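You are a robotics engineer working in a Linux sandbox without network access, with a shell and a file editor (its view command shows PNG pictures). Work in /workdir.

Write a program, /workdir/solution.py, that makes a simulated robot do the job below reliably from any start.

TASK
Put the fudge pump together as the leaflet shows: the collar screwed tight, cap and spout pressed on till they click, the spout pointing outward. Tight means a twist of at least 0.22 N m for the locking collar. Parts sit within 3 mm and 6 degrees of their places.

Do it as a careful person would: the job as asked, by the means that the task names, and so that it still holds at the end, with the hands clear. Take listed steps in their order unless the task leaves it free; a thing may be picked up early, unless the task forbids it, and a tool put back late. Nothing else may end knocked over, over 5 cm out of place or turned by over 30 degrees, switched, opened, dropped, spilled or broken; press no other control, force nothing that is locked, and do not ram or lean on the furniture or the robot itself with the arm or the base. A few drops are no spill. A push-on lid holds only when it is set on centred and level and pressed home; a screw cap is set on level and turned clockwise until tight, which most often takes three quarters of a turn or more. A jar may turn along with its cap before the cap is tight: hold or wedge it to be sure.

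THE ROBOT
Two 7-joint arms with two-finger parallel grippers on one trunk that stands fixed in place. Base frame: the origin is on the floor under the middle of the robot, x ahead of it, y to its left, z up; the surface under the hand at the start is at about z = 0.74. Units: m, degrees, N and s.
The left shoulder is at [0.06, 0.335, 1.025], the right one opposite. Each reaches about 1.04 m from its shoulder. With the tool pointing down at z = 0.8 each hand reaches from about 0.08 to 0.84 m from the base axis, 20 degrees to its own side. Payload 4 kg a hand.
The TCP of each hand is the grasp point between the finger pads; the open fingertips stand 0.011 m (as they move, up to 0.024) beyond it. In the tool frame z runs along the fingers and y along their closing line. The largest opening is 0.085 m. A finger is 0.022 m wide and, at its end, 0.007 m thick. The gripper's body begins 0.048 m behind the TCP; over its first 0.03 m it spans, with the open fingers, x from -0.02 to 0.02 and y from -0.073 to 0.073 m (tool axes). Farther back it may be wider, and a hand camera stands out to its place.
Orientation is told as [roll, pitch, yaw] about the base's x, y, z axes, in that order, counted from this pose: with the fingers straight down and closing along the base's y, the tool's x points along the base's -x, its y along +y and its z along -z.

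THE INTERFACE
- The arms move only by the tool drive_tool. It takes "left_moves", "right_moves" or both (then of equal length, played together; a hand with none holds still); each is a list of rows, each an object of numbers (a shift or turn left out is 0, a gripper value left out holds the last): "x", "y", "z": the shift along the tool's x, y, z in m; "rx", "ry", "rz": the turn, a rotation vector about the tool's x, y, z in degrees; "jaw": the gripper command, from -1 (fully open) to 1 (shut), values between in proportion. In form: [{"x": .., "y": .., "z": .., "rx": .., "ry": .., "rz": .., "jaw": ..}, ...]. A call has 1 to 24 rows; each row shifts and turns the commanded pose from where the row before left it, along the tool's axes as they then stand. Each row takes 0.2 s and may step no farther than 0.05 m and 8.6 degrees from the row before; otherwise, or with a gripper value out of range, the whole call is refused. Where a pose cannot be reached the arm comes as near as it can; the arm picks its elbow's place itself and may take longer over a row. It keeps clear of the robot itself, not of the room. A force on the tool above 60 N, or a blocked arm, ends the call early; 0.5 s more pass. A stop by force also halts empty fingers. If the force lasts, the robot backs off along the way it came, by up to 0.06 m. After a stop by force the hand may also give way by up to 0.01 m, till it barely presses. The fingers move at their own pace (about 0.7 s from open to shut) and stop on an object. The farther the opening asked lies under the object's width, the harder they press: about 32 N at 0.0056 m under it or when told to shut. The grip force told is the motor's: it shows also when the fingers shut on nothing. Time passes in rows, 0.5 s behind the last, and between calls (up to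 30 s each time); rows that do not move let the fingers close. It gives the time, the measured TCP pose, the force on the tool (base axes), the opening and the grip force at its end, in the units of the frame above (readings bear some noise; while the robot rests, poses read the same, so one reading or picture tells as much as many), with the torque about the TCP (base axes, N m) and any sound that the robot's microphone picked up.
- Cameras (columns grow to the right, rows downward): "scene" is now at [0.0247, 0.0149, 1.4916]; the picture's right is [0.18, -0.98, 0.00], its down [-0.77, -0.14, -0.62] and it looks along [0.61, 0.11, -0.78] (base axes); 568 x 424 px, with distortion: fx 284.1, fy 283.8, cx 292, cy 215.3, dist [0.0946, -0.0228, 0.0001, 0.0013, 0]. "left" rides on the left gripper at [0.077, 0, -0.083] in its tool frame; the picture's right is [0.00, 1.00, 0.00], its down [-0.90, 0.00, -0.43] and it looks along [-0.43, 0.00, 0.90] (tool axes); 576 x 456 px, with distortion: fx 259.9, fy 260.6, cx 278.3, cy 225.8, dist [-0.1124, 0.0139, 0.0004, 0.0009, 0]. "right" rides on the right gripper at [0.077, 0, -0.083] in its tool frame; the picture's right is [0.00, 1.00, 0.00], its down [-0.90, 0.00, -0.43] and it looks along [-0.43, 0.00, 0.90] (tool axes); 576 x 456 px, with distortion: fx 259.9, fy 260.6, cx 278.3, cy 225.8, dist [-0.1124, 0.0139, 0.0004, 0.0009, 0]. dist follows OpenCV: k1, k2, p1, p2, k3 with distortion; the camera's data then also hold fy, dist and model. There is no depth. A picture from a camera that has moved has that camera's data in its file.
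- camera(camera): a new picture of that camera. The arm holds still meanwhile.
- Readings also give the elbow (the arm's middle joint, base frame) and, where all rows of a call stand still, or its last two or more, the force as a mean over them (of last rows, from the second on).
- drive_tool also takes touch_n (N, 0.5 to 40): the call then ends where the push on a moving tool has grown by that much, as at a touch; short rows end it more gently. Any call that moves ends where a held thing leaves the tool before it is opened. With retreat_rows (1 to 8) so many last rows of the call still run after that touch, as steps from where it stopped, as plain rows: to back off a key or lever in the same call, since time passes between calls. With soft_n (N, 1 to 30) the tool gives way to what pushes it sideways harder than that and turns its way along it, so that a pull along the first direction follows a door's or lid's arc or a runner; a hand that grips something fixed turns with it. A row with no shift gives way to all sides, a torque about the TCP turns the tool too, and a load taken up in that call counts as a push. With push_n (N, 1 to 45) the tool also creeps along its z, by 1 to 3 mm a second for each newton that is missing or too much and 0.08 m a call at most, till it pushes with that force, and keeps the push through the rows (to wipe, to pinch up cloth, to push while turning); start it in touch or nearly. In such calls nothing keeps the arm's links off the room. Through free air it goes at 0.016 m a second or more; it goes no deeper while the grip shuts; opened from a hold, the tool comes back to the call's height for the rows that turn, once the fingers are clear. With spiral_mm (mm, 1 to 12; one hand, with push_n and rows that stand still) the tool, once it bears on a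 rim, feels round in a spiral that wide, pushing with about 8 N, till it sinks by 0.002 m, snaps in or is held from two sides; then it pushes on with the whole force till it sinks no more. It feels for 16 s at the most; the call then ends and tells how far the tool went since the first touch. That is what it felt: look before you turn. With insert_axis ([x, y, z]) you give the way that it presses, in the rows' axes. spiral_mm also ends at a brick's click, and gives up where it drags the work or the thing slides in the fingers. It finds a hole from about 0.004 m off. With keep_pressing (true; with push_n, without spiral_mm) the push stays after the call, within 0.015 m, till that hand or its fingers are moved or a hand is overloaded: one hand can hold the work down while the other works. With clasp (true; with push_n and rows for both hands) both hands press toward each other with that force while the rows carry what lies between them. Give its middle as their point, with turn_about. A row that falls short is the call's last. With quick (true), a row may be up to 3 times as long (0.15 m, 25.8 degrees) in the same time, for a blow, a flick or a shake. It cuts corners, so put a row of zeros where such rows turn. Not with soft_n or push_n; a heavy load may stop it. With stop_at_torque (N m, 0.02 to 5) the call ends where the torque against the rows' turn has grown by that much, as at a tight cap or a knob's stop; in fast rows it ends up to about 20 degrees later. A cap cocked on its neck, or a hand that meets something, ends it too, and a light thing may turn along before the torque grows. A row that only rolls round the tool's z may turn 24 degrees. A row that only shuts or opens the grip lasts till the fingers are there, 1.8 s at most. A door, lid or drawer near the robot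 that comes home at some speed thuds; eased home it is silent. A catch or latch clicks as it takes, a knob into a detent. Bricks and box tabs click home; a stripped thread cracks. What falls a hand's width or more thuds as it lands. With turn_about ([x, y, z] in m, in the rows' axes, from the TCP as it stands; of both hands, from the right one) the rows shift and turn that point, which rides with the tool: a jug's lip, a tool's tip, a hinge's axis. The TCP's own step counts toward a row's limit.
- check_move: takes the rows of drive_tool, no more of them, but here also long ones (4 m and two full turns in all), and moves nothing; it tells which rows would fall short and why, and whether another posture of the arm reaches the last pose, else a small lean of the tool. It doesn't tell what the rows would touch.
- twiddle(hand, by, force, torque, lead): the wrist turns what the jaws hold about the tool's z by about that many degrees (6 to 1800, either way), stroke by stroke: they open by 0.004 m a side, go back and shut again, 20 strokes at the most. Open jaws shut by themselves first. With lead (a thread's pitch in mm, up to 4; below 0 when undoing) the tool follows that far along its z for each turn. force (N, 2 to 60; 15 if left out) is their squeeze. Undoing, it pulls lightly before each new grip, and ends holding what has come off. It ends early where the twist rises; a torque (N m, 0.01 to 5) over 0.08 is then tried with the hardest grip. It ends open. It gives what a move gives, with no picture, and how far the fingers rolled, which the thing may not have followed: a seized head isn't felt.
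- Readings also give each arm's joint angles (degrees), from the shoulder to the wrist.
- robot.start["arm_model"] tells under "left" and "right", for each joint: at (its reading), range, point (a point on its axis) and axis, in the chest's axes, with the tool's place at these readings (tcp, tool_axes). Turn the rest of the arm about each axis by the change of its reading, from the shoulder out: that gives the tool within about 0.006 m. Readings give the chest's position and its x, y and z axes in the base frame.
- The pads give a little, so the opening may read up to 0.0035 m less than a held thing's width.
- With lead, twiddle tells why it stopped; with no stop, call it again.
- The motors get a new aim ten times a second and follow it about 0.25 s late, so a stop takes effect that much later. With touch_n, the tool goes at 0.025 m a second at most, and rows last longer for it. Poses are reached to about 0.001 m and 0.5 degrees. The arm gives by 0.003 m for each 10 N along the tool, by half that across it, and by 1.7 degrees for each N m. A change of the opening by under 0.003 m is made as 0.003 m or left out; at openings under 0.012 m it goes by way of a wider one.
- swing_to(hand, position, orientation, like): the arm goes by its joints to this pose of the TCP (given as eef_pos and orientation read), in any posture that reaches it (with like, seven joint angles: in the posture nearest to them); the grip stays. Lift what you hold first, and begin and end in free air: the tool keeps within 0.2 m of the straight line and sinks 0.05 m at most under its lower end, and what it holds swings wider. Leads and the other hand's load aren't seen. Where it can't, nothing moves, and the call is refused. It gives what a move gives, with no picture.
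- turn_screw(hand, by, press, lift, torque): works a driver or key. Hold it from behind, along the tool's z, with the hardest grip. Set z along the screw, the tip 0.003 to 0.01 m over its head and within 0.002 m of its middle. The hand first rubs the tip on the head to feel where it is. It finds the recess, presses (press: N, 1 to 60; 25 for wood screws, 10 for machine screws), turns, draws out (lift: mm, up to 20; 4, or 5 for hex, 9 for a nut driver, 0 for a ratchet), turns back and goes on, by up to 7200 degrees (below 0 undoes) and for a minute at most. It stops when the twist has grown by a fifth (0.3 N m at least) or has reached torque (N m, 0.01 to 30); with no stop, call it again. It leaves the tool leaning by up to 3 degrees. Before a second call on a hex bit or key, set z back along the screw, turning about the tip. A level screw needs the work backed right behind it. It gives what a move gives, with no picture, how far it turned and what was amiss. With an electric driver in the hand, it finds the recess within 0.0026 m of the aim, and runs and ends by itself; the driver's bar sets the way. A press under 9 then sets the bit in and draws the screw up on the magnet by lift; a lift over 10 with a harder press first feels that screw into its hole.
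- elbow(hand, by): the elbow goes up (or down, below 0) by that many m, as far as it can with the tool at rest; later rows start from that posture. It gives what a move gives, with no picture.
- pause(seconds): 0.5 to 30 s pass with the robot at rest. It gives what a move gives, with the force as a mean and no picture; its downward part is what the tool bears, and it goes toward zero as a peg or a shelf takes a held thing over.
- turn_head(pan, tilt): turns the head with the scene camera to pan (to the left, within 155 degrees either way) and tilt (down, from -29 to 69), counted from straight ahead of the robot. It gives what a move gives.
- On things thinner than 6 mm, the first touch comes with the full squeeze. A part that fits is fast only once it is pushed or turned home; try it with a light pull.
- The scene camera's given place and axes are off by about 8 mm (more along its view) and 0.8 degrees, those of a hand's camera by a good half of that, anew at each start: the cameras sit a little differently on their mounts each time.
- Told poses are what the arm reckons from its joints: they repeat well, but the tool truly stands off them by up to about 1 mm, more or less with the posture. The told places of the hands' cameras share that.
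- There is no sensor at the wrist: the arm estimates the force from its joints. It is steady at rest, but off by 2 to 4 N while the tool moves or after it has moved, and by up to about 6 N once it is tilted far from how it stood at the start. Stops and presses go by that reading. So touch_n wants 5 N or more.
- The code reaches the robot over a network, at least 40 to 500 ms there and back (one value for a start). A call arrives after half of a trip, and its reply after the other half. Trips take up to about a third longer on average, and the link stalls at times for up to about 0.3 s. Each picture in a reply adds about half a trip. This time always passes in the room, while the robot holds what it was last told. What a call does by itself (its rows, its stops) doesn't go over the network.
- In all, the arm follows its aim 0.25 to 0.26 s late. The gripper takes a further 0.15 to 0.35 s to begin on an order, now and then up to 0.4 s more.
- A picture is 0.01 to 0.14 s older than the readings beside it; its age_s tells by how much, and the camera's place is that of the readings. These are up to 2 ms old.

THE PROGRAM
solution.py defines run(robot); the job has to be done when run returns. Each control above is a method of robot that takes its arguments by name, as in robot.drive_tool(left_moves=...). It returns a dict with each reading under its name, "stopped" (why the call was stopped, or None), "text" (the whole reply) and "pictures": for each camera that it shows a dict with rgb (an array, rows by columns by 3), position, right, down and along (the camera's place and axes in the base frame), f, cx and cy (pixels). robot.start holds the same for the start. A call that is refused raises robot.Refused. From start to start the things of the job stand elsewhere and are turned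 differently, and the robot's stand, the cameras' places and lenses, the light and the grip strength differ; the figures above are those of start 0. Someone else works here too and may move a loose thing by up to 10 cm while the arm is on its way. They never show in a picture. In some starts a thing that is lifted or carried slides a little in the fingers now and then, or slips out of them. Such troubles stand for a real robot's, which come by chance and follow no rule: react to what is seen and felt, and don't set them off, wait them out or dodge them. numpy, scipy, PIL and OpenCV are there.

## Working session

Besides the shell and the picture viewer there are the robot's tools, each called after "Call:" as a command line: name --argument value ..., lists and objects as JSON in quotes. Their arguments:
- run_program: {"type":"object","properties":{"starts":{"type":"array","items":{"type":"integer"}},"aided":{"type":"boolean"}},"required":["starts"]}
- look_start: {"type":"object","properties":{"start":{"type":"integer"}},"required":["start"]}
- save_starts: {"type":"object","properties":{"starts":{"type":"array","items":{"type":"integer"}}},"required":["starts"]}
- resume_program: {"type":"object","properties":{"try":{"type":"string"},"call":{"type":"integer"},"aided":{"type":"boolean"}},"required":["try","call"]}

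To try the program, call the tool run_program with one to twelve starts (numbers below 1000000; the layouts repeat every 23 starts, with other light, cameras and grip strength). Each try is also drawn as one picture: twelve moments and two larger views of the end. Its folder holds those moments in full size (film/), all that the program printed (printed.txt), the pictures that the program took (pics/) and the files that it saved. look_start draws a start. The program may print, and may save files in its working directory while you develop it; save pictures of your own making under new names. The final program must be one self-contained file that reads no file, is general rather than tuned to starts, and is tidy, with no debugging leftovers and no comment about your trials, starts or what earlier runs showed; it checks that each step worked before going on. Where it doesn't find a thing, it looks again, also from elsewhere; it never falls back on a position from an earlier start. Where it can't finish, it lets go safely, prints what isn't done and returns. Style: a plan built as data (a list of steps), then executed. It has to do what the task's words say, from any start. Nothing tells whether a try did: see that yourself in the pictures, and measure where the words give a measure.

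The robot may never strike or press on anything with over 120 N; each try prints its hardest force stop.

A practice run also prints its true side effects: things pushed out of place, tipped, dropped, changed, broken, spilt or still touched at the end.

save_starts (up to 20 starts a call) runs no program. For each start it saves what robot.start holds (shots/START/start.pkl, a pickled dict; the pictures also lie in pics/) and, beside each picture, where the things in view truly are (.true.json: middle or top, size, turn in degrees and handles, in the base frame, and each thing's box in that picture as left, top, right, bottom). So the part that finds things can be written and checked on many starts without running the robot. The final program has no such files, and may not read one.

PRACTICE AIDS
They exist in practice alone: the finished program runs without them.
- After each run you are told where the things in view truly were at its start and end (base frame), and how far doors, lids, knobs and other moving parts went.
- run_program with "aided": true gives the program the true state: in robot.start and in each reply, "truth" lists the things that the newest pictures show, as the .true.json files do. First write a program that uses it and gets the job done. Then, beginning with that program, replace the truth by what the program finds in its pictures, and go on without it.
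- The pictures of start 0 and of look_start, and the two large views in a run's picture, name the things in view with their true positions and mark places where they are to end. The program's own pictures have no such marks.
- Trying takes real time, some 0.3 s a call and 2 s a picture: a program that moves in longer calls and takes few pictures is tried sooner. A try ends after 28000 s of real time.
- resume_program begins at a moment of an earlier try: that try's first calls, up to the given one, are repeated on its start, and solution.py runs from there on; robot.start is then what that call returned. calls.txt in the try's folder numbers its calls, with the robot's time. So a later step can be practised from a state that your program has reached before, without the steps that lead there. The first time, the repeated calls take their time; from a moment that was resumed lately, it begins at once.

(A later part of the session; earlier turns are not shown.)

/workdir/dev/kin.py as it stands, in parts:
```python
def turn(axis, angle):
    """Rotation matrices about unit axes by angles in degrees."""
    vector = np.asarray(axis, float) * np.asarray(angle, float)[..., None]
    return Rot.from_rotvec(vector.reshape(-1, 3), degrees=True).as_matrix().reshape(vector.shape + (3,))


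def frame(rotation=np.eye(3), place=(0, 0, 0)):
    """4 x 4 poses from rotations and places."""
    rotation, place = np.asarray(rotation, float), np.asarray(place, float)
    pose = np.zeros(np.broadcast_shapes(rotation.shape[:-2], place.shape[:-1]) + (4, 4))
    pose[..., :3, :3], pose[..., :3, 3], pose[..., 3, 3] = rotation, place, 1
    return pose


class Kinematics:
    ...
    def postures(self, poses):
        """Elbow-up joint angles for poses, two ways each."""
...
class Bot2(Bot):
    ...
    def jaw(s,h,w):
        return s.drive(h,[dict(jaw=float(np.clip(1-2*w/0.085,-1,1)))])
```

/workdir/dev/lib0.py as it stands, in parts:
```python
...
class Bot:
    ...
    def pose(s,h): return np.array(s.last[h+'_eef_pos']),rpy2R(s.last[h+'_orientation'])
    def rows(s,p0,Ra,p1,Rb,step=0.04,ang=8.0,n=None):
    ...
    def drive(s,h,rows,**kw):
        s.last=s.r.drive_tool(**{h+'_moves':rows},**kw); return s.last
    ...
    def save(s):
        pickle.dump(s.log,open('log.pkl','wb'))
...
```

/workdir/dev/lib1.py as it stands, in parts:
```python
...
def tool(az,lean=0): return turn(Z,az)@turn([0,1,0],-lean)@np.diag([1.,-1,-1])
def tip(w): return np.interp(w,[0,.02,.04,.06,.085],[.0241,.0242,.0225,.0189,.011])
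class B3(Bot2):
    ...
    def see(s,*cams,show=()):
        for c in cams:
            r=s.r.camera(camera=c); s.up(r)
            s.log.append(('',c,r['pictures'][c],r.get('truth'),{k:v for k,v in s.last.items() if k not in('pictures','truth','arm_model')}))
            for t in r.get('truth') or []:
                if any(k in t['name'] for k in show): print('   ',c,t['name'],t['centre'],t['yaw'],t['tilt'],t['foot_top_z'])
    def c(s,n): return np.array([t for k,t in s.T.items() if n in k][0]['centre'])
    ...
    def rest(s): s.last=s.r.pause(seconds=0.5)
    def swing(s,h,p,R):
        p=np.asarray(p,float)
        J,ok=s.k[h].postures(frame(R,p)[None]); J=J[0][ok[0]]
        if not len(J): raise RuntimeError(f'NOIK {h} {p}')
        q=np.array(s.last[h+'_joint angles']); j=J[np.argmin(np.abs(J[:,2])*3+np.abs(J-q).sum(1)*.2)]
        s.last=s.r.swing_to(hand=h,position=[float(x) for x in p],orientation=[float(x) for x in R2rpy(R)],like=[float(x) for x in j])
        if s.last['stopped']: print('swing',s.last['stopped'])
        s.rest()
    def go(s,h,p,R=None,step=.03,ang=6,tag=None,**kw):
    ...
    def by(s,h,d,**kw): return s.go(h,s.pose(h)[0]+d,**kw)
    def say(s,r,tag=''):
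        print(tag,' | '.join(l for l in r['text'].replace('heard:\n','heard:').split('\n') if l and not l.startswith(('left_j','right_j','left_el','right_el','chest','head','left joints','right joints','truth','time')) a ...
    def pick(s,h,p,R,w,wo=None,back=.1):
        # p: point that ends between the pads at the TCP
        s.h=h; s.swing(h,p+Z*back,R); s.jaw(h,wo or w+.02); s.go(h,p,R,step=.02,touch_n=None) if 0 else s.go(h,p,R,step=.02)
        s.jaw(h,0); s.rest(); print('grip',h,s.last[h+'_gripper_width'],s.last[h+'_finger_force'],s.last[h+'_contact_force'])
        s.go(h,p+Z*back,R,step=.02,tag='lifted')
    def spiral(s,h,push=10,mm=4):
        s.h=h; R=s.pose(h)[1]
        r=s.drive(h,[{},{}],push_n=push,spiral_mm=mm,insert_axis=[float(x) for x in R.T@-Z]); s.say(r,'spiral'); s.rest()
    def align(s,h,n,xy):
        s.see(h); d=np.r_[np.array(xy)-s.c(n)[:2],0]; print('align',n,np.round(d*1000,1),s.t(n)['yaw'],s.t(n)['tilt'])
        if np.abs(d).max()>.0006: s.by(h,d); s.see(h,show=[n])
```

```bash
cd /workdir; tail -16 runs/013_start1/calls.txt | tr '\n' ';'; cat >> dev/lib1.py <<'EOF'
def gp(R,w,zlow,d=.002):
    # TCP offset from the part's foot for lowest pad corner at zlow
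    cs=[R@[x,0,tip(w)] for x in(-.011,.011)]; c=min(cs,key=lambda c:c[2]); f=R[:,2]*[1,1,0]; f=f/(np.linalg.norm(f)+1e-9)
    return Z*zlow-c-f*d
EOF
cat > dev/e7.py <<'EOF'
def run(robot):
    b=B3(robot); b.rest(); h=b.h='left'
    b.jaw(h,.06); b.by(h,Z*.1); b.see(h,'scene',show=['collar','body','pump plunger'])
    rod=b.c('pump plunger')+Z*.059
    for k,(foot,az,dx) in enumerate((([.532,.154,.74],-60,0),([.79,.049,.74],-80,.002))):
        w=.026; foot=np.array(foot); R=tool(az,35); off=gp(R,w,.0015)
        b.swing(h,[.6,.25,1.05],R)
        b.pick(h,foot+off,R,w,back=.1); b.by(h,Z*.12)
        R2=tool(-50,35); off=R2@R.T@off
        b.swing(h,rod+off+Z*.006,R2); b.see(h); c=max(b.rings,key=lambda t:t['centre'][2]); print(c['centre'],c['tilt'])
        b.by(h,np.r_[rod[:2]-c['centre'][:2],0]+[dx,0,0]); b.see(h)
        zs=.878+.014*k+off[2]
        if b.go(h,np.r_[b.pose(h)[0][:2],zs-.002],touch_n=5,tag='ring down') and b.pose(h)[0][2]>zs+.01:
            b.see(h,show=['portion','pump plunger']); b.spiral(h,8,3); b.see(h,show=['portion','pump plunger','body'])
            b.go(h,np.r_[b.pose(h)[0][:2],zs-.002],touch_n=5,tag='ring down')
        b.jaw(h,.045); b.by(h,-R2[:,2]*.08); b.see(h,show=['portion','pump plunger','body'])
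    b.swing(h,[.45,.4,1.05],tool(0))
    h='right'; w=.038; R=tool(0,35); foot=b.c('cap')-Z*.0165; off=gp(R,w,.014)
    b.pick(h,foot+off,R,w,wo=.07,back=.1); b.by(h,Z*.13)
    R2=tool(36,35); off=R2@R.T@off; rod=b.c('pump plunger')+Z*.059
    b.swing(h,rod+off+Z*.006,R2); b.align(h,'cap',rod[:2])
    b.by(h,-Z*.035,touch_n=5,tag='cap down'); b.see(h,show=['cap','pump plunger'])
    for k in range(8):
        b.by(h,-Z*.002,tag='press'); b.see(h); print('      ',b.t('cap')['foot_top_z'],b.t('cap')['tilt'],b.t('pump plunger')['foot_top_z'])
        if b.last[h+'_contact_force'][2]>32: break
    b.jaw(h,.06); b.by(h,-R2[:,2]*.08); b.see(h,show=['cap','pump plunger','portion','body'])
    # spout
    t=b.t('spout'); ex=turn(Z,t['yaw'])[:,0]; ez=np.cross(ex,Z)*np.sin(np.radians(t['tilt']))+Z*np.cos(np.radians(t['tilt'])); S=np.c_[ex,np.cross(ez,ex),ez]
    o=b.c('spout')-S@[.024,0,.035]; w=.029
    G=tool(-90,80); g=np.array([0,0,.014])-G[:,2]*(tip(w)-.010)
    b.swing(h,[.5,-.2,1.03],tool(0,20)); b.swing(h,o+S@g+Z*.1,S@G); b.see(h)
    b.pick(h,o+S@g,S@G,w,back=.1); b.see(h,show=['spout']); b.by(h,Z*.08)
    tb=b.t('body'); tube=b.c('body')+turn(Z,tb['yaw'])@[.034,0,0]; tube[2]=.854
    S2=turn(Z,tb['yaw']-90); b.swing(h,[.6,-.15,1.0],S2@G); b.swing(h,tube+S2@g+Z*.01,S2@G); b.see(h,show=['spout','body'])
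    b.save()
EOF
cat dev/lib0.py dev/kin.py dev/lib1.py dev/e7.py > solution.py
```

```text
198 331.6 s drive_tool;199 331.7 s camera;200 333.1 s drive_tool;201 333.2 s camera;202 334.7 s drive_tool;203 334.8 s camera;204 336.2 s drive_tool;205 336.3 s camera;206 337.7 s drive_tool;207 337.8 s camera;208 339.3 s drive_tool;209 339.4 s camera;210 340.8 s drive_tool;211 340.9 s camera;212 342.4 s drive_tool;213 342.5 s camera;
```

Call:
resume_program --try "013_start1" --call 201 --aided true

```text
start 1: the program crashed; ended at 496 s after 127 calls; force stops 0; side effects: fp spout is still touched; picture: runs/014_start1/film.png
truly, at the start (base frame, m): large valve ball middle [0.598, -0.004, 0.749], turned -172.0 degrees; pump spring middle [0.779, -0.032, 0.765], turned -163.0 degrees; pump plunger middle [0.535, 0.259, 0.799], turned 71.0 degrees; pump cover middle [0.651, 0.436, 0.765], turned 161.0 degrees; portion ring middle [0.79, 0.049, 0.747], turned 40.0 degrees; portion ring middle [0.532, 0.154, 0.747], turned -98.0 degrees; small valve ball middle [0.503, -0.018, 0.747], turned -33.0 degrees; locking collar middle [0.781, -0.238, 0.757], turned -122.0 degrees; plunger cap middle [0.626, -0.175, 0.764], turned 12.0 degrees; pump spout middle [0.52, -0.084, 0.751], turned -13.0 degrees; large drying board middle [0.675, 0.365, 0.751], turned -87.0 degrees; pump body middle [0.65, 0.088, 0.798], turned -90.0 degrees; small drying board middle [0.65, -0.145, 0.772], turned -90.0 degrees
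truly, at the end (base frame, m): pump plunger middle [0.65, 0.101, 0.871], turned 72.0 degrees; pump cover middle [0.65, 0.094, 0.849], turned -90.0 degrees; portion ring middle [0.65, 0.101, 0.899], turned 71.0 degrees; portion ring middle [0.65, 0.101, 0.885], turned -82.0 degrees; small valve ball middle [0.65, 0.055, 0.841], turned -34.0 degrees; locking collar middle [0.65, 0.101, 0.861], turned -108.0 degrees; plunger cap middle [0.65, 0.101, 0.932], turned 48.0 degrees; pump spout middle [0.519, -0.095, 0.931], turned -21.0 degrees; small drying board middle [0.65, -0.145, 0.772], turned -90.0 degrees; pump body middle [0.65, 0.089, 0.798], turned -91.0 degrees; large drying board middle [0.675, 0.365, 0.751], turned -87.0 degrees
.2 -0.1  1.9] F [0.6, 0.9, 5.5] M [-0.21, 0.03, 0.06] w 0.0371  
       [0.916, 0.949] 0 [0.812, 0.93]
press right [0.6453 0.0976 0.9528] err [0.1 0.1 2. ] F [0.1, 0.2, 7.7] M [-0.18, 0.05, 0.06] w 0.0371  
       [0.916, 0.949] 0 [0.812, 0.93]
press right [0.6454 0.0977 0.9528] err [0.1 0.1 2. ] F [-0.5, -0.1, 9.6] M [-0.18, 0.07, 0.06] w 0.0371  
       [0.916, 0.949] 0 [0.812, 0.93]
press right [0.6455 0.0978 0.9528] err [0.2 0.1 1.9] F [-0.8, -0.5, 11.4] M [-0.18, 0.07, 0.05] w 0.0371  
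       [0.916, 0.949] 0 [0.812, 0.93]
press right [0.6457 0.0979 0.9527] err [0.3 0.1 2. ] F [-1.8, -1.4, 13.4] M [-0.17, 0.05, 0.04] w 0.0371  
       [0.916, 0.949] 0 [0.812, 0.93]
press right [0.646  0.098  0.9527] err [ 0.1 -0.2  1.9] F [-2.4, -1.9, 15.6] M [-0.14, 0.02, 0.05] w 0.0371  
       [0.916, 0.949] 0 [0.812, 0.93]
go right [0.609  0.071  1.0203] err [ -1.6  -0.8 -14.7] F [0.0, 0.0, 0.0] M [0.07, -0.12, 0.03] w 0.0601  
    right pump plunger [0.65, 0.101, 0.871] 72.0 0 [0.812, 0.93]
    right portion ring [0.65, 0.101, 0.899] 71.0 0 [0.892, 0.906]
    right portion ring [0.65, 0.101, 0.885] -82.0 0 [0.878, 0.892]
    right plunger cap [0.65, 0.101, 0.932] 48.0 0 [0.916, 0.949]
    right pump body [0.65, 0.089, 0.798] -91.0 0 [0.74, 0.856]
grip right 0.0288 27.6 [-0.4, 1.7, -0.3]
lifted right [ 0.5023 -0.0706  0.8675] err [-0.6 -0.5 -0. ] F [-0.8, 0.7, -2.2] M [-0.04, -0.32, -0.04] w 0.0288  
    right pump spout [0.518, -0.095, 0.851] -21.0 101 [0.83, 0.873]
Traceback (most recent call last):
  File "solution.py", line 233, in run
    S2=turn(Z,tb['yaw']-90); b.swing(h,[.6,-.15,1.0],S2@G); b.swing(h,tube+S2@g+Z*.01,S2@G); b.see(h,show=['spout','body'])
                             ~~~~~~~^^^^^^^^^^^^^^^^^^^^^^
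  File "solution.py", line 169, in swing
    s.last=s.r.swing_to(hand=h,position=[float(x) for x in p],orientation=[float(x) for x in R2rpy(R)],like=[float(x) for x in j])
           ~~~~~~~~~~~~^^^^^^^^^^^^^^^^^^^^^^^^^^^^^^^^^^^^^^^^^^^^^^^^^^^^^^^^^^^^^^^^^^^^^^^^^^^^^^^^^^^^^^^^^^^^^^^^^^^^^^^^^^^
Refused: it found no way there; nothing moved
```

```bash
cd /workdir; head -42 runs/014_start1/printed.txt | cut -c1-300;  tail -4 runs/014_start1/calls.txt
```

```text
go left [0.6512 0.0987 0.9858] err [ -1.3   0.9 -17.5] F [0.7, -0.9, 2.0] M [0.08, 0.1, 0.14] w 0.0605  
    left pump plunger [0.651, 0.1, 0.871] 70.0 0 [0.812, 0.93]
    left locking collar [0.651, 0.1, 0.861] -108.0 0 [0.844, 0.878]
    left pump body [0.651, 0.088, 0.798] -91.0 0 [0.74, 0.856]
    scene pump plunger [0.651, 0.1, 0.871] 70.0 0 [0.812, 0.93]
    scene locking collar [0.651, 0.1, 0.861] -108.0 0 [0.844, 0.878]
    scene pump body [0.651, 0.088, 0.798] -91.0 0 [0.74, 0.856]
grip left 0.0256 27.5 [-1.2, -1.0, 2.1]
lifted left [0.5287 0.1597 0.8672] err [-0.  -0.8 -0. ] F [-0.2, 0.3, 0.4] M [0.08, 0.16, 0.07] w 0.0256  
[0.651, 0.1, 0.943] 1
ring down left [0.6467 0.1053 0.9032] err [ 0.1 -0.5  2. ] F [-0.8, -0.5, 3.0] M [0.23, 0.22, 0.2] w 0.0256 stopped in row 2 (left hand): the force on the tool changed  
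    left pump plunger [0.651, 0.1, 0.871] 70.0 0 [0.812, 0.93]
    left portion ring [0.79, 0.049, 0.747] 40.0 0 [0.74, 0.754]
    left portion ring [0.652, 0.099, 0.885] -89.0 0 [0.878, 0.892]
    left pump body [0.651, 0.088, 0.798] -91.0 0 [0.74, 0.856]
grip left 0.0259 28.3 [-0.1, -2.6, 0.9]
lifted left [0.7889 0.0555 0.8672] err [-0.5  0.2  0.3] F [0.7, -0.1, 0.5] M [-0.12, 0.29, 0.12] w 0.0259  
[0.651, 0.1, 0.944] 0
ring down left [0.6484 0.105  0.9172] err [ 0.5 -0.1 38. ] F [0.1, -1.4, 2.8] M [0.24, 0.34, 0.17] w 0.0259 stopped in row 1 (left hand): the force on the tool changed  
    left pump plunger [0.651, 0.1, 0.871] 72.0 1 [0.812, 0.93]
    left portion ring [0.653, 0.1, 0.935] 70.0 0 [0.928, 0.943]
    left portion ring [0.651, 0.101, 0.885] -83.0 0 [0.878, 0.892]
spiral left_eef_pos: [0.6477, 0.1049, 0.9187] | left_orientation: [0.0, 35.2, 130.2] | left_contact_force: [-1.2, -1.5, 2.5] | left_mean force: [-1.32, -1.26, 5.23] | left_moment: [0.27, 0.21, 0.37] | left_gripper_width: 0.0259 | left_finger_force: 28.5 | the left tool went since the first touch: [-
    left pump plunger [0.651, 0.1, 0.871] 72.0 1 [0.812, 0.931]
    left portion ring [0.652, 0.1, 0.899] 70.0 0 [0.892, 0.906]
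    left portion ring [0.651, 0.101, 0.885] -83.0 0 [0.878, 0.892]
    left pump body [0.65, 0.089, 0.798] -91.0 0 [0.74, 0.856]
ring down left [0.6478 0.1049 0.9172] err [0.1 0.  1.5] F [-1.7, -1.6, 4.9] M [0.24, 0.23, 0.37] w 0.0259  
    left pump plunger [0.65, 0.101, 0.871] 72.0 0 [0.812, 0.93]
    left portion ring [0.65, 0.101, 0.899] 71.0 0 [0.892, 0.906]
    left portion ring [0.65, 0.101, 0.885] -82.0 0 [0.878, 0.892]
    left pump body [0.65, 0.089, 0.798] -91.0 0 [0.74, 0.856]
grip right 0.0371 27.1 [-0.5, -0.3, 0.1]
lifted right [ 0.62   -0.175   0.8864] err [-0.1  0.6 -0.7] F [0.5, 0.9, -0.7] M [0.06, -0.06, 0.04] w 0.0371  
align cap [0. 0. 0.] 48.0 0
cap down right [0.6449 0.0974 0.9396] err [ 0.4  0.4 15.9] F [0.9, 1.3, -2.3] M [-0.22, -0.1, -0.04] w 0.0371 stopped in row 2 (right hand): the force on the tool changed [('heard', 'snap')]
    right pump plunger [0.65, 0.101, 0.872] 72.0 0 [0.813, 0.931]
    right plunger cap [0.65, 0.101, 0.933] 48.0 0 [0.917, 0.95]
press right [0.6453 0.0978 0.9535] err [ 0.2 -0.1  1.4] F [0.6, 0.8, 1.7] M [-0.21, -0.02, -0.01] w 0.0371  
       [0.916, 0.949] 0 [0.812, 0.93]
press right [0.6455 0.0977 0.9529] err [0. 0. 2.] F [0.1, 0.5, 3.8] M [-0.24, 0.01, -0.02] w 0.0371  
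       [0.916, 0.949] 0 [0.812, 0.93]
324 493.1 s pause
325 493.1 s camera
326 494.4 s drive_tool
327 495.5 s pause
```

```bash
cd /workdir; cat > dev/e8.py <<'EOF'
def run(robot):
    b=B3(robot); b.rest(); h=b.h='right'; b.swing('left',[.45,.4,1.05],tool(0)); b.see('scene','right')
    t=b.t('spout'); ex=turn(Z,t['yaw'])[:,0]; ez=np.cross(ex,Z)*np.sin(np.radians(t['tilt']))+Z*np.cos(np.radians(t['tilt'])); S=np.c_[ex,np.cross(ez,ex),ez]
    o=b.c('spout')-S@[.024,0,.035]; w=.029
    G=tool(-90,80); g=np.array([0,0,.014])-G[:,2]*(tip(w)-.010)
    b.swing(h,o+S@g+Z*.1,S@G); b.see(h)
    b.pick(h,o+S@g,S@G,w,back=.1); b.see(h,show=['spout']); b.by(h,Z*.08); print(b.last[h+'_joint angles'])
    tb=b.t('body'); tube=b.c('body')+turn(Z,tb['yaw'])@[.034,0,0]; tube[2]=.854
    S2=turn(Z,tb['yaw']-90)
    p0,Ra=b.pose(h); rows=b.rows(p0,Ra,np.array([.6,-.1,.95]),S2@G,n=1); print(robot.check_move(right_moves=rows)['text'][:600])
    J,ok=b.k[h].postures(frame(S2@G,[.6,-.1,.95])[None]); print(J.round(),ok)
    b.go(h,[.55,-.15,1.0],tool(-40,0),step=.04,ang=8); print(b.last[h+'_joint angles'])
    b.go(h,[.55,-.15,1.0],tool(60,10),step=.04,ang=8); print(b.last[h+'_joint angles'])
    b.go(h,[.6,-.1,.95],S2@G,step=.04,ang=8); print(b.last[h+'_joint angles'])
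    b.go(h,tube+S2@g+Z*.01,S2@G); b.see(h,show=['spout','body'])
    t=b.t('spout'); b.align(h,'spout',(tube+turn(Z,t['yaw'])@[.024,0,0])[:2])
    if b.by(h,-Z*.016,touch_n=5,tag='down'): pass
    b.see(h,show=['spout','body'])
    b.say(b.jaw(h,.05)); b.see(h,show=['spout']); b.by(h,-(S2@G)[:,2]*.06); b.see(h,show=['spout','body'])
    b.save()
EOF
cat dev/lib0.py dev/kin.py dev/lib1.py dev/e8.py > solution.py
```

```text
(no output)
```

Call:
run_program --starts '[1]' --aided true

```text
start 1: the program ran to its end; ended at 58 s after 39 calls; force stops 0; side effects: none; picture: runs/015_start1/film.png
truly, at the start (base frame, m): large valve ball middle [0.598, -0.004, 0.749], turned -172.0 degrees; pump spring middle [0.779, -0.032, 0.765], turned -163.0 degrees; pump plunger middle [0.535, 0.259, 0.799], turned 71.0 degrees; pump cover middle [0.651, 0.436, 0.765], turned 161.0 degrees; portion ring middle [0.79, 0.049, 0.747], turned 40.0 degrees; portion ring middle [0.532, 0.154, 0.747], turned -98.0 degrees; small valve ball middle [0.503, -0.018, 0.747], turned -33.0 degrees; locking collar middle [0.781, -0.238, 0.757], turned -122.0 degrees; plunger cap middle [0.626, -0.175, 0.764], turned 12.0 degrees; pump spout middle [0.52, -0.084, 0.751], turned -13.0 degrees; large drying board middle [0.675, 0.365, 0.751], turned -87.0 degrees; pump body middle [0.65, 0.088, 0.798], turned -90.0 degrees; small drying board middle [0.65, -0.145, 0.772], turned -90.0 degrees
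truly, at the end (base frame, m): large valve ball middle [0.598, -0.004, 0.749], turned -172.0 degrees; pump spring middle [0.779, -0.032, 0.765], turned -163.0 degrees; pump plunger middle [0.535, 0.259, 0.799], turned 71.0 degrees; pump cover middle [0.651, 0.436, 0.765], turned 161.0 degrees; portion ring middle [0.79, 0.049, 0.747], turned 40.0 degrees; portion ring middle [0.532, 0.154, 0.747], turned -98.0 degrees; small valve ball middle [0.503, -0.018, 0.747], turned -33.0 degrees; locking collar middle [0.781, -0.238, 0.757], turned -122.0 degrees; plunger cap middle [0.626, -0.175, 0.764], turned 12.0 degrees; pump spout middle [0.626, 0.054, 0.881], turned 180.0 degrees; pump body middle [0.65, 0.088, 0.798], turned -90.0 degrees; small drying board middle [0.65, -0.145, 0.772], turned -90.0 degrees; fudge pump leaflet middle [0.932, 0.052, 0.873], turned -93.0 degrees; large drying board middle [0.675, 0.365, 0.751], turned -87.0 degrees
grip right 0.0288 27.6 [-1.0, 0.0, 0.9]
lifted right [ 0.5002 -0.0632  0.8675] err [-0.5 -0.1 -0. ] F [-0.4, 0.1, -2.2] M [0.11, -0.23, -0.24] w 0.0288  
    right pump spout [0.519, -0.085, 0.851] -13.0 101 [0.83, 0.872]
[24.8, 25.2, 5.8, 97.4, -26.9, 49.1, -106.6]
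right hand would fall short: row 1 (row 1: joint 6, 7 at its end (1 is at the shoulder); short by 0.039 m and 61.0 degrees; another posture of the arm reaches the last pose)
[[[ -8.  57.  -0.  85. -77.  87. 143.]
  [ -9.  57.  -1.  85. 103. -86. -37.]]] [[ True  True]]
[19.4, 31.1, -1.3, 72.8, 0.8, 76.1, -60.6]
[-0.9, 28.5, -26.7, 81.8, 6.7, 64.5, 35.3]
[-38.9, 79.0, -67.3, 83.8, -18.9, 49.3, 108.9]
    right pump spout [0.626, 0.054, 0.9] 180.0 0 [0.865, 0.935]
    right pump body [0.65, 0.088, 0.798] -90.0 0 [0.74, 0.856]
align spout [ 0. -0.  0.] 180.0 0
down right [0.6494 0.0418 0.8645] err [ 0.2 -0.6  0.1] F [-1.9, 2.3, -0.9] M [-0.12, -0.23, -0.1] w 0.0288  
    right pump spout [0.626, 0.054, 0.884] 180.0 0 [0.849, 0.919]
    right pump body [0.65, 0.088, 0.798] -90.0 0 [0.74, 0.856]
 right_eef_pos: [0.6496, 0.0413, 0.8646] | right_orientation: [1.4, 80.2, -88.7] | right_contact_force: [-1.9, 2.2, -0.4] | right_mean force: [-1.91, 2.26, -0.5] | right_moment: [-0.11, -0.22, -0.1] | right_gripper_width: 0.05 | right_finger_force: 0.0
    right pump spout [0.626, 0.054, 0.881] 180.0 0 [0.846, 0.916]
    right pump spout [0.626, 0.054, 0.881] 180.0 0 [0.846, 0.916]
    right pump body [0.65, 0.088, 0.798] -90.0 0 [0.74, 0.856]
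```

```bash
cd /workdir; cat > dev/e9.py <<'EOF'
def run(robot):
    b=B3(robot); b.rest(); b.by('right',[0,-.1,.1]); b.see('scene'); h=b.h='left'
    o=np.array([.65,.054,.846]); w=.013
    G=tool(180); g=np.array([.007,0,.046+tip(w)]); S=turn(Z,180)
    b.swing(h,o+S@g+Z*.06,S@G); b.jaw(h,.04); b.see(h); b.go(h,o+S@g,S@G); b.jaw(h,0); b.rest(); b.say(b.last); b.see(h,show=['spout'])
    b.drive(h,[dict(rz=-7.5)]*12,turn_about=[.007,0,0]); b.rest(); b.say(b.last); b.see(h,show=['spout','body'])
    for k in range(12):
        r=b.drive(h,[dict(z=.002),{},{}]); b.see(h); print(r[h+'_eef_pos'],r[h+'_contact_force'],r.get('heard'),b.t('spout')['foot_top_z'],b.t('spout')['yaw'],b.t('spout')['tilt'])
    b.drive(h,[dict(z=-.006)]*3); b.rest()
    for k in range(4):
        r=b.drive(h,[dict(z=-.003),{},{}]); b.see(h); print(r[h+'_eef_pos'],r[h+'_contact_force'],r.get('heard'),b.t('spout')['foot_top_z'],b.t('body')['foot_top_z'])
    b.drive(h,[dict(z=.004)]*2); b.rest()
    for k in range(3):
        r=b.drive(h,[dict(rz=5.),{},{}],turn_about=[.007,0,0]); b.see(h); print(r[h+'_moment'],r.get('heard'),b.t('spout')['yaw'],b.t('body')['yaw'])
EOF
cat dev/lib0.py dev/kin.py dev/lib1.py dev/e9.py > solution.py
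```

```text
(no output)
```

Call:
resume_program --try "015_start1" --call 39 --aided true

```text
start 1: the program ran to its end; ended at 107 s after 58 calls; force stops 0; side effects: fp spout is still touched; picture: runs/016_start1/film.png
truly, at the start (base frame, m): large valve ball middle [0.598, -0.004, 0.749], turned -172.0 degrees; pump spring middle [0.779, -0.032, 0.765], turned -163.0 degrees; pump plunger middle [0.535, 0.259, 0.799], turned 71.0 degrees; pump cover middle [0.651, 0.436, 0.765], turned 161.0 degrees; portion ring middle [0.79, 0.049, 0.747], turned 40.0 degrees; portion ring middle [0.532, 0.154, 0.747], turned -98.0 degrees; small valve ball middle [0.503, -0.018, 0.747], turned -33.0 degrees; locking collar middle [0.781, -0.238, 0.757], turned -122.0 degrees; plunger cap middle [0.626, -0.175, 0.764], turned 12.0 degrees; pump spout middle [0.52, -0.084, 0.751], turned -13.0 degrees; large drying board middle [0.675, 0.365, 0.751], turned -87.0 degrees; pump body middle [0.65, 0.088, 0.798], turned -90.0 degrees; small drying board middle [0.65, -0.145, 0.772], turned -90.0 degrees
truly, at the end (base frame, m): large valve ball middle [0.598, -0.004, 0.749], turned -172.0 degrees; pump spring middle [0.779, -0.032, 0.765], turned -163.0 degrees; pump plunger middle [0.535, 0.259, 0.799], turned 71.0 degrees; pump cover middle [0.651, 0.436, 0.765], turned 161.0 degrees; portion ring middle [0.79, 0.049, 0.747], turned 40.0 degrees; portion ring middle [0.532, 0.154, 0.747], turned -98.0 degrees; small valve ball middle [0.503, -0.018, 0.747], turned -33.0 degrees; locking collar middle [0.781, -0.238, 0.757], turned -122.0 degrees; plunger cap middle [0.626, -0.175, 0.764], turned 12.0 degrees; pump spout middle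 [0.642, 0.031, 0.88], turned -103.0 degrees; pump body middle [0.653, 0.088, 0.799], turned -102.0 degrees; small drying board middle [0.65, -0.145, 0.772], turned -90.0 degrees; fudge pump leaflet middle [0.932, 0.052, 0.873], turned -93.0 degrees; large drying board middle [0.675, 0.365, 0.751], turned -87.0 degrees
 left_eef_pos: [0.6431, 0.0541, 0.9163] | left_orientation: [0.2, 0.1, 179.7] | left_contact_force: [2.2, -0.1, 1.7] | left_mean force: [2.21, -0.2, 1.74] | left_moment: [0.09, 0.56, 0.17] | left_gripper_width: 0.0119 | left_finger_force: 27.9
    left pump spout [0.626, 0.053, 0.881] 179.0 1 [0.845, 0.916]
 left_eef_pos: [0.6505, 0.0474, 0.9166] | left_orientation: [0.0, 0.1, -90.0] | left_contact_force: [0.8, -0.3, 1.8] | left_mean force: [0.88, -0.16, 1.74] | left_moment: [0.3, 0.11, 0.14] | left_gripper_width: 0.0119 | left_finger_force: 27.9
    left pump spout [0.65, 0.029, 0.881] -91.0 1 [0.846, 0.916]
    left pump body [0.65, 0.088, 0.798] -90.0 0 [0.74, 0.856]
[0.6505, 0.0475, 0.9164] [-0.1, 0.1, 4.6] None [0.845, 0.916] -91.0 0
[0.6503, 0.0476, 0.9162] [0.5, 1.0, 7.1] None [0.845, 0.916] -91.0 0
[0.6502, 0.0477, 0.9161] [-1.1, 1.1, 10.0] None [0.845, 0.916] -91.0 0
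[0.6501, 0.0476, 0.916] [-0.1, 1.2, 11.1] None [0.845, 0.915] -91.0 0
[0.6502, 0.0476, 0.916] [-0.9, 1.7, 14.8] None [0.845, 0.915] -90.0 0
[0.6502, 0.0476, 0.916] [-1.3, 1.9, 16.2] None [0.845, 0.915] -90.0 0
[0.6502, 0.0475, 0.9159] [-1.9, 2.1, 18.6] None [0.845, 0.915] -90.0 0
[0.65, 0.0479, 0.9148] [-2.6, 3.2, 21.1] snap [0.844, 0.914] -90.0 0
[0.6501, 0.0477, 0.9148] [-4.1, 3.9, 23.5] None [0.844, 0.915] -90.0 0
[0.6502, 0.0475, 0.9148] [-4.9, 4.4, 26.1] None [0.844, 0.915] -90.0 0
[0.6501, 0.0477, 0.9148] [-4.6, 3.9, 28.3] None [0.844, 0.914] -90.0 0
[0.6504, 0.0472, 0.9148] [-5.7, 4.8, 30.9] None [0.844, 0.915] -90.0 1
[0.65, 0.0473, 0.9147] [0.2, 2.1, 5.7] None [0.844, 0.914] [0.74, 0.856]
[0.6499, 0.0475, 0.9147] [1.4, 1.0, 2.6] None [0.844, 0.914] [0.74, 0.856]
[0.6498, 0.0468, 0.9154] [1.7, -0.4, -2.9] None [0.845, 0.915] [0.74, 0.857]
[0.6505, 0.0467, 0.9181] [1.1, -0.2, -3.6] None [0.847, 0.92] [0.74, 0.86]
[0.0, 0.33, 0.35] None -94.0 -93.0
[0.26, 0.79, 0.32] None -98.0 -98.0
[0.06, 0.33, 0.52] None -103.0 -102.0
```

```bash
cd /workdir; cat > dev/e10.py <<'EOF'
def run(robot):
    b=B3(robot); R=tool(0,25)
    for h,ys in(('left',(.14,.42)),('right',(-.10,-.36))):
        pts=[(.45,ys[0]),(.69,ys[0]),(.69,ys[1]),(.45,ys[1])]
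        if h=='left': b.go('right',[.42,-.36,1.03],step=.05,ang=8)
        for k,(x,y) in enumerate(pts):
            if k==0:
                t=b.last['time']; q=np.array(b.last[h+'_joint angles']); b.swing(h,[x,y,.94],R); print(h,round(b.last['time']-t,1),(np.array(b.last[h+'_joint angles'])-q).round())
            else: b.go(h,[x,y,.94],R,step=.048)
            b.see(h)
    b.save()
EOF
cat dev/lib0.py dev/kin.py dev/lib1.py dev/e10.py > solution.py
```

```text
(no output)
```

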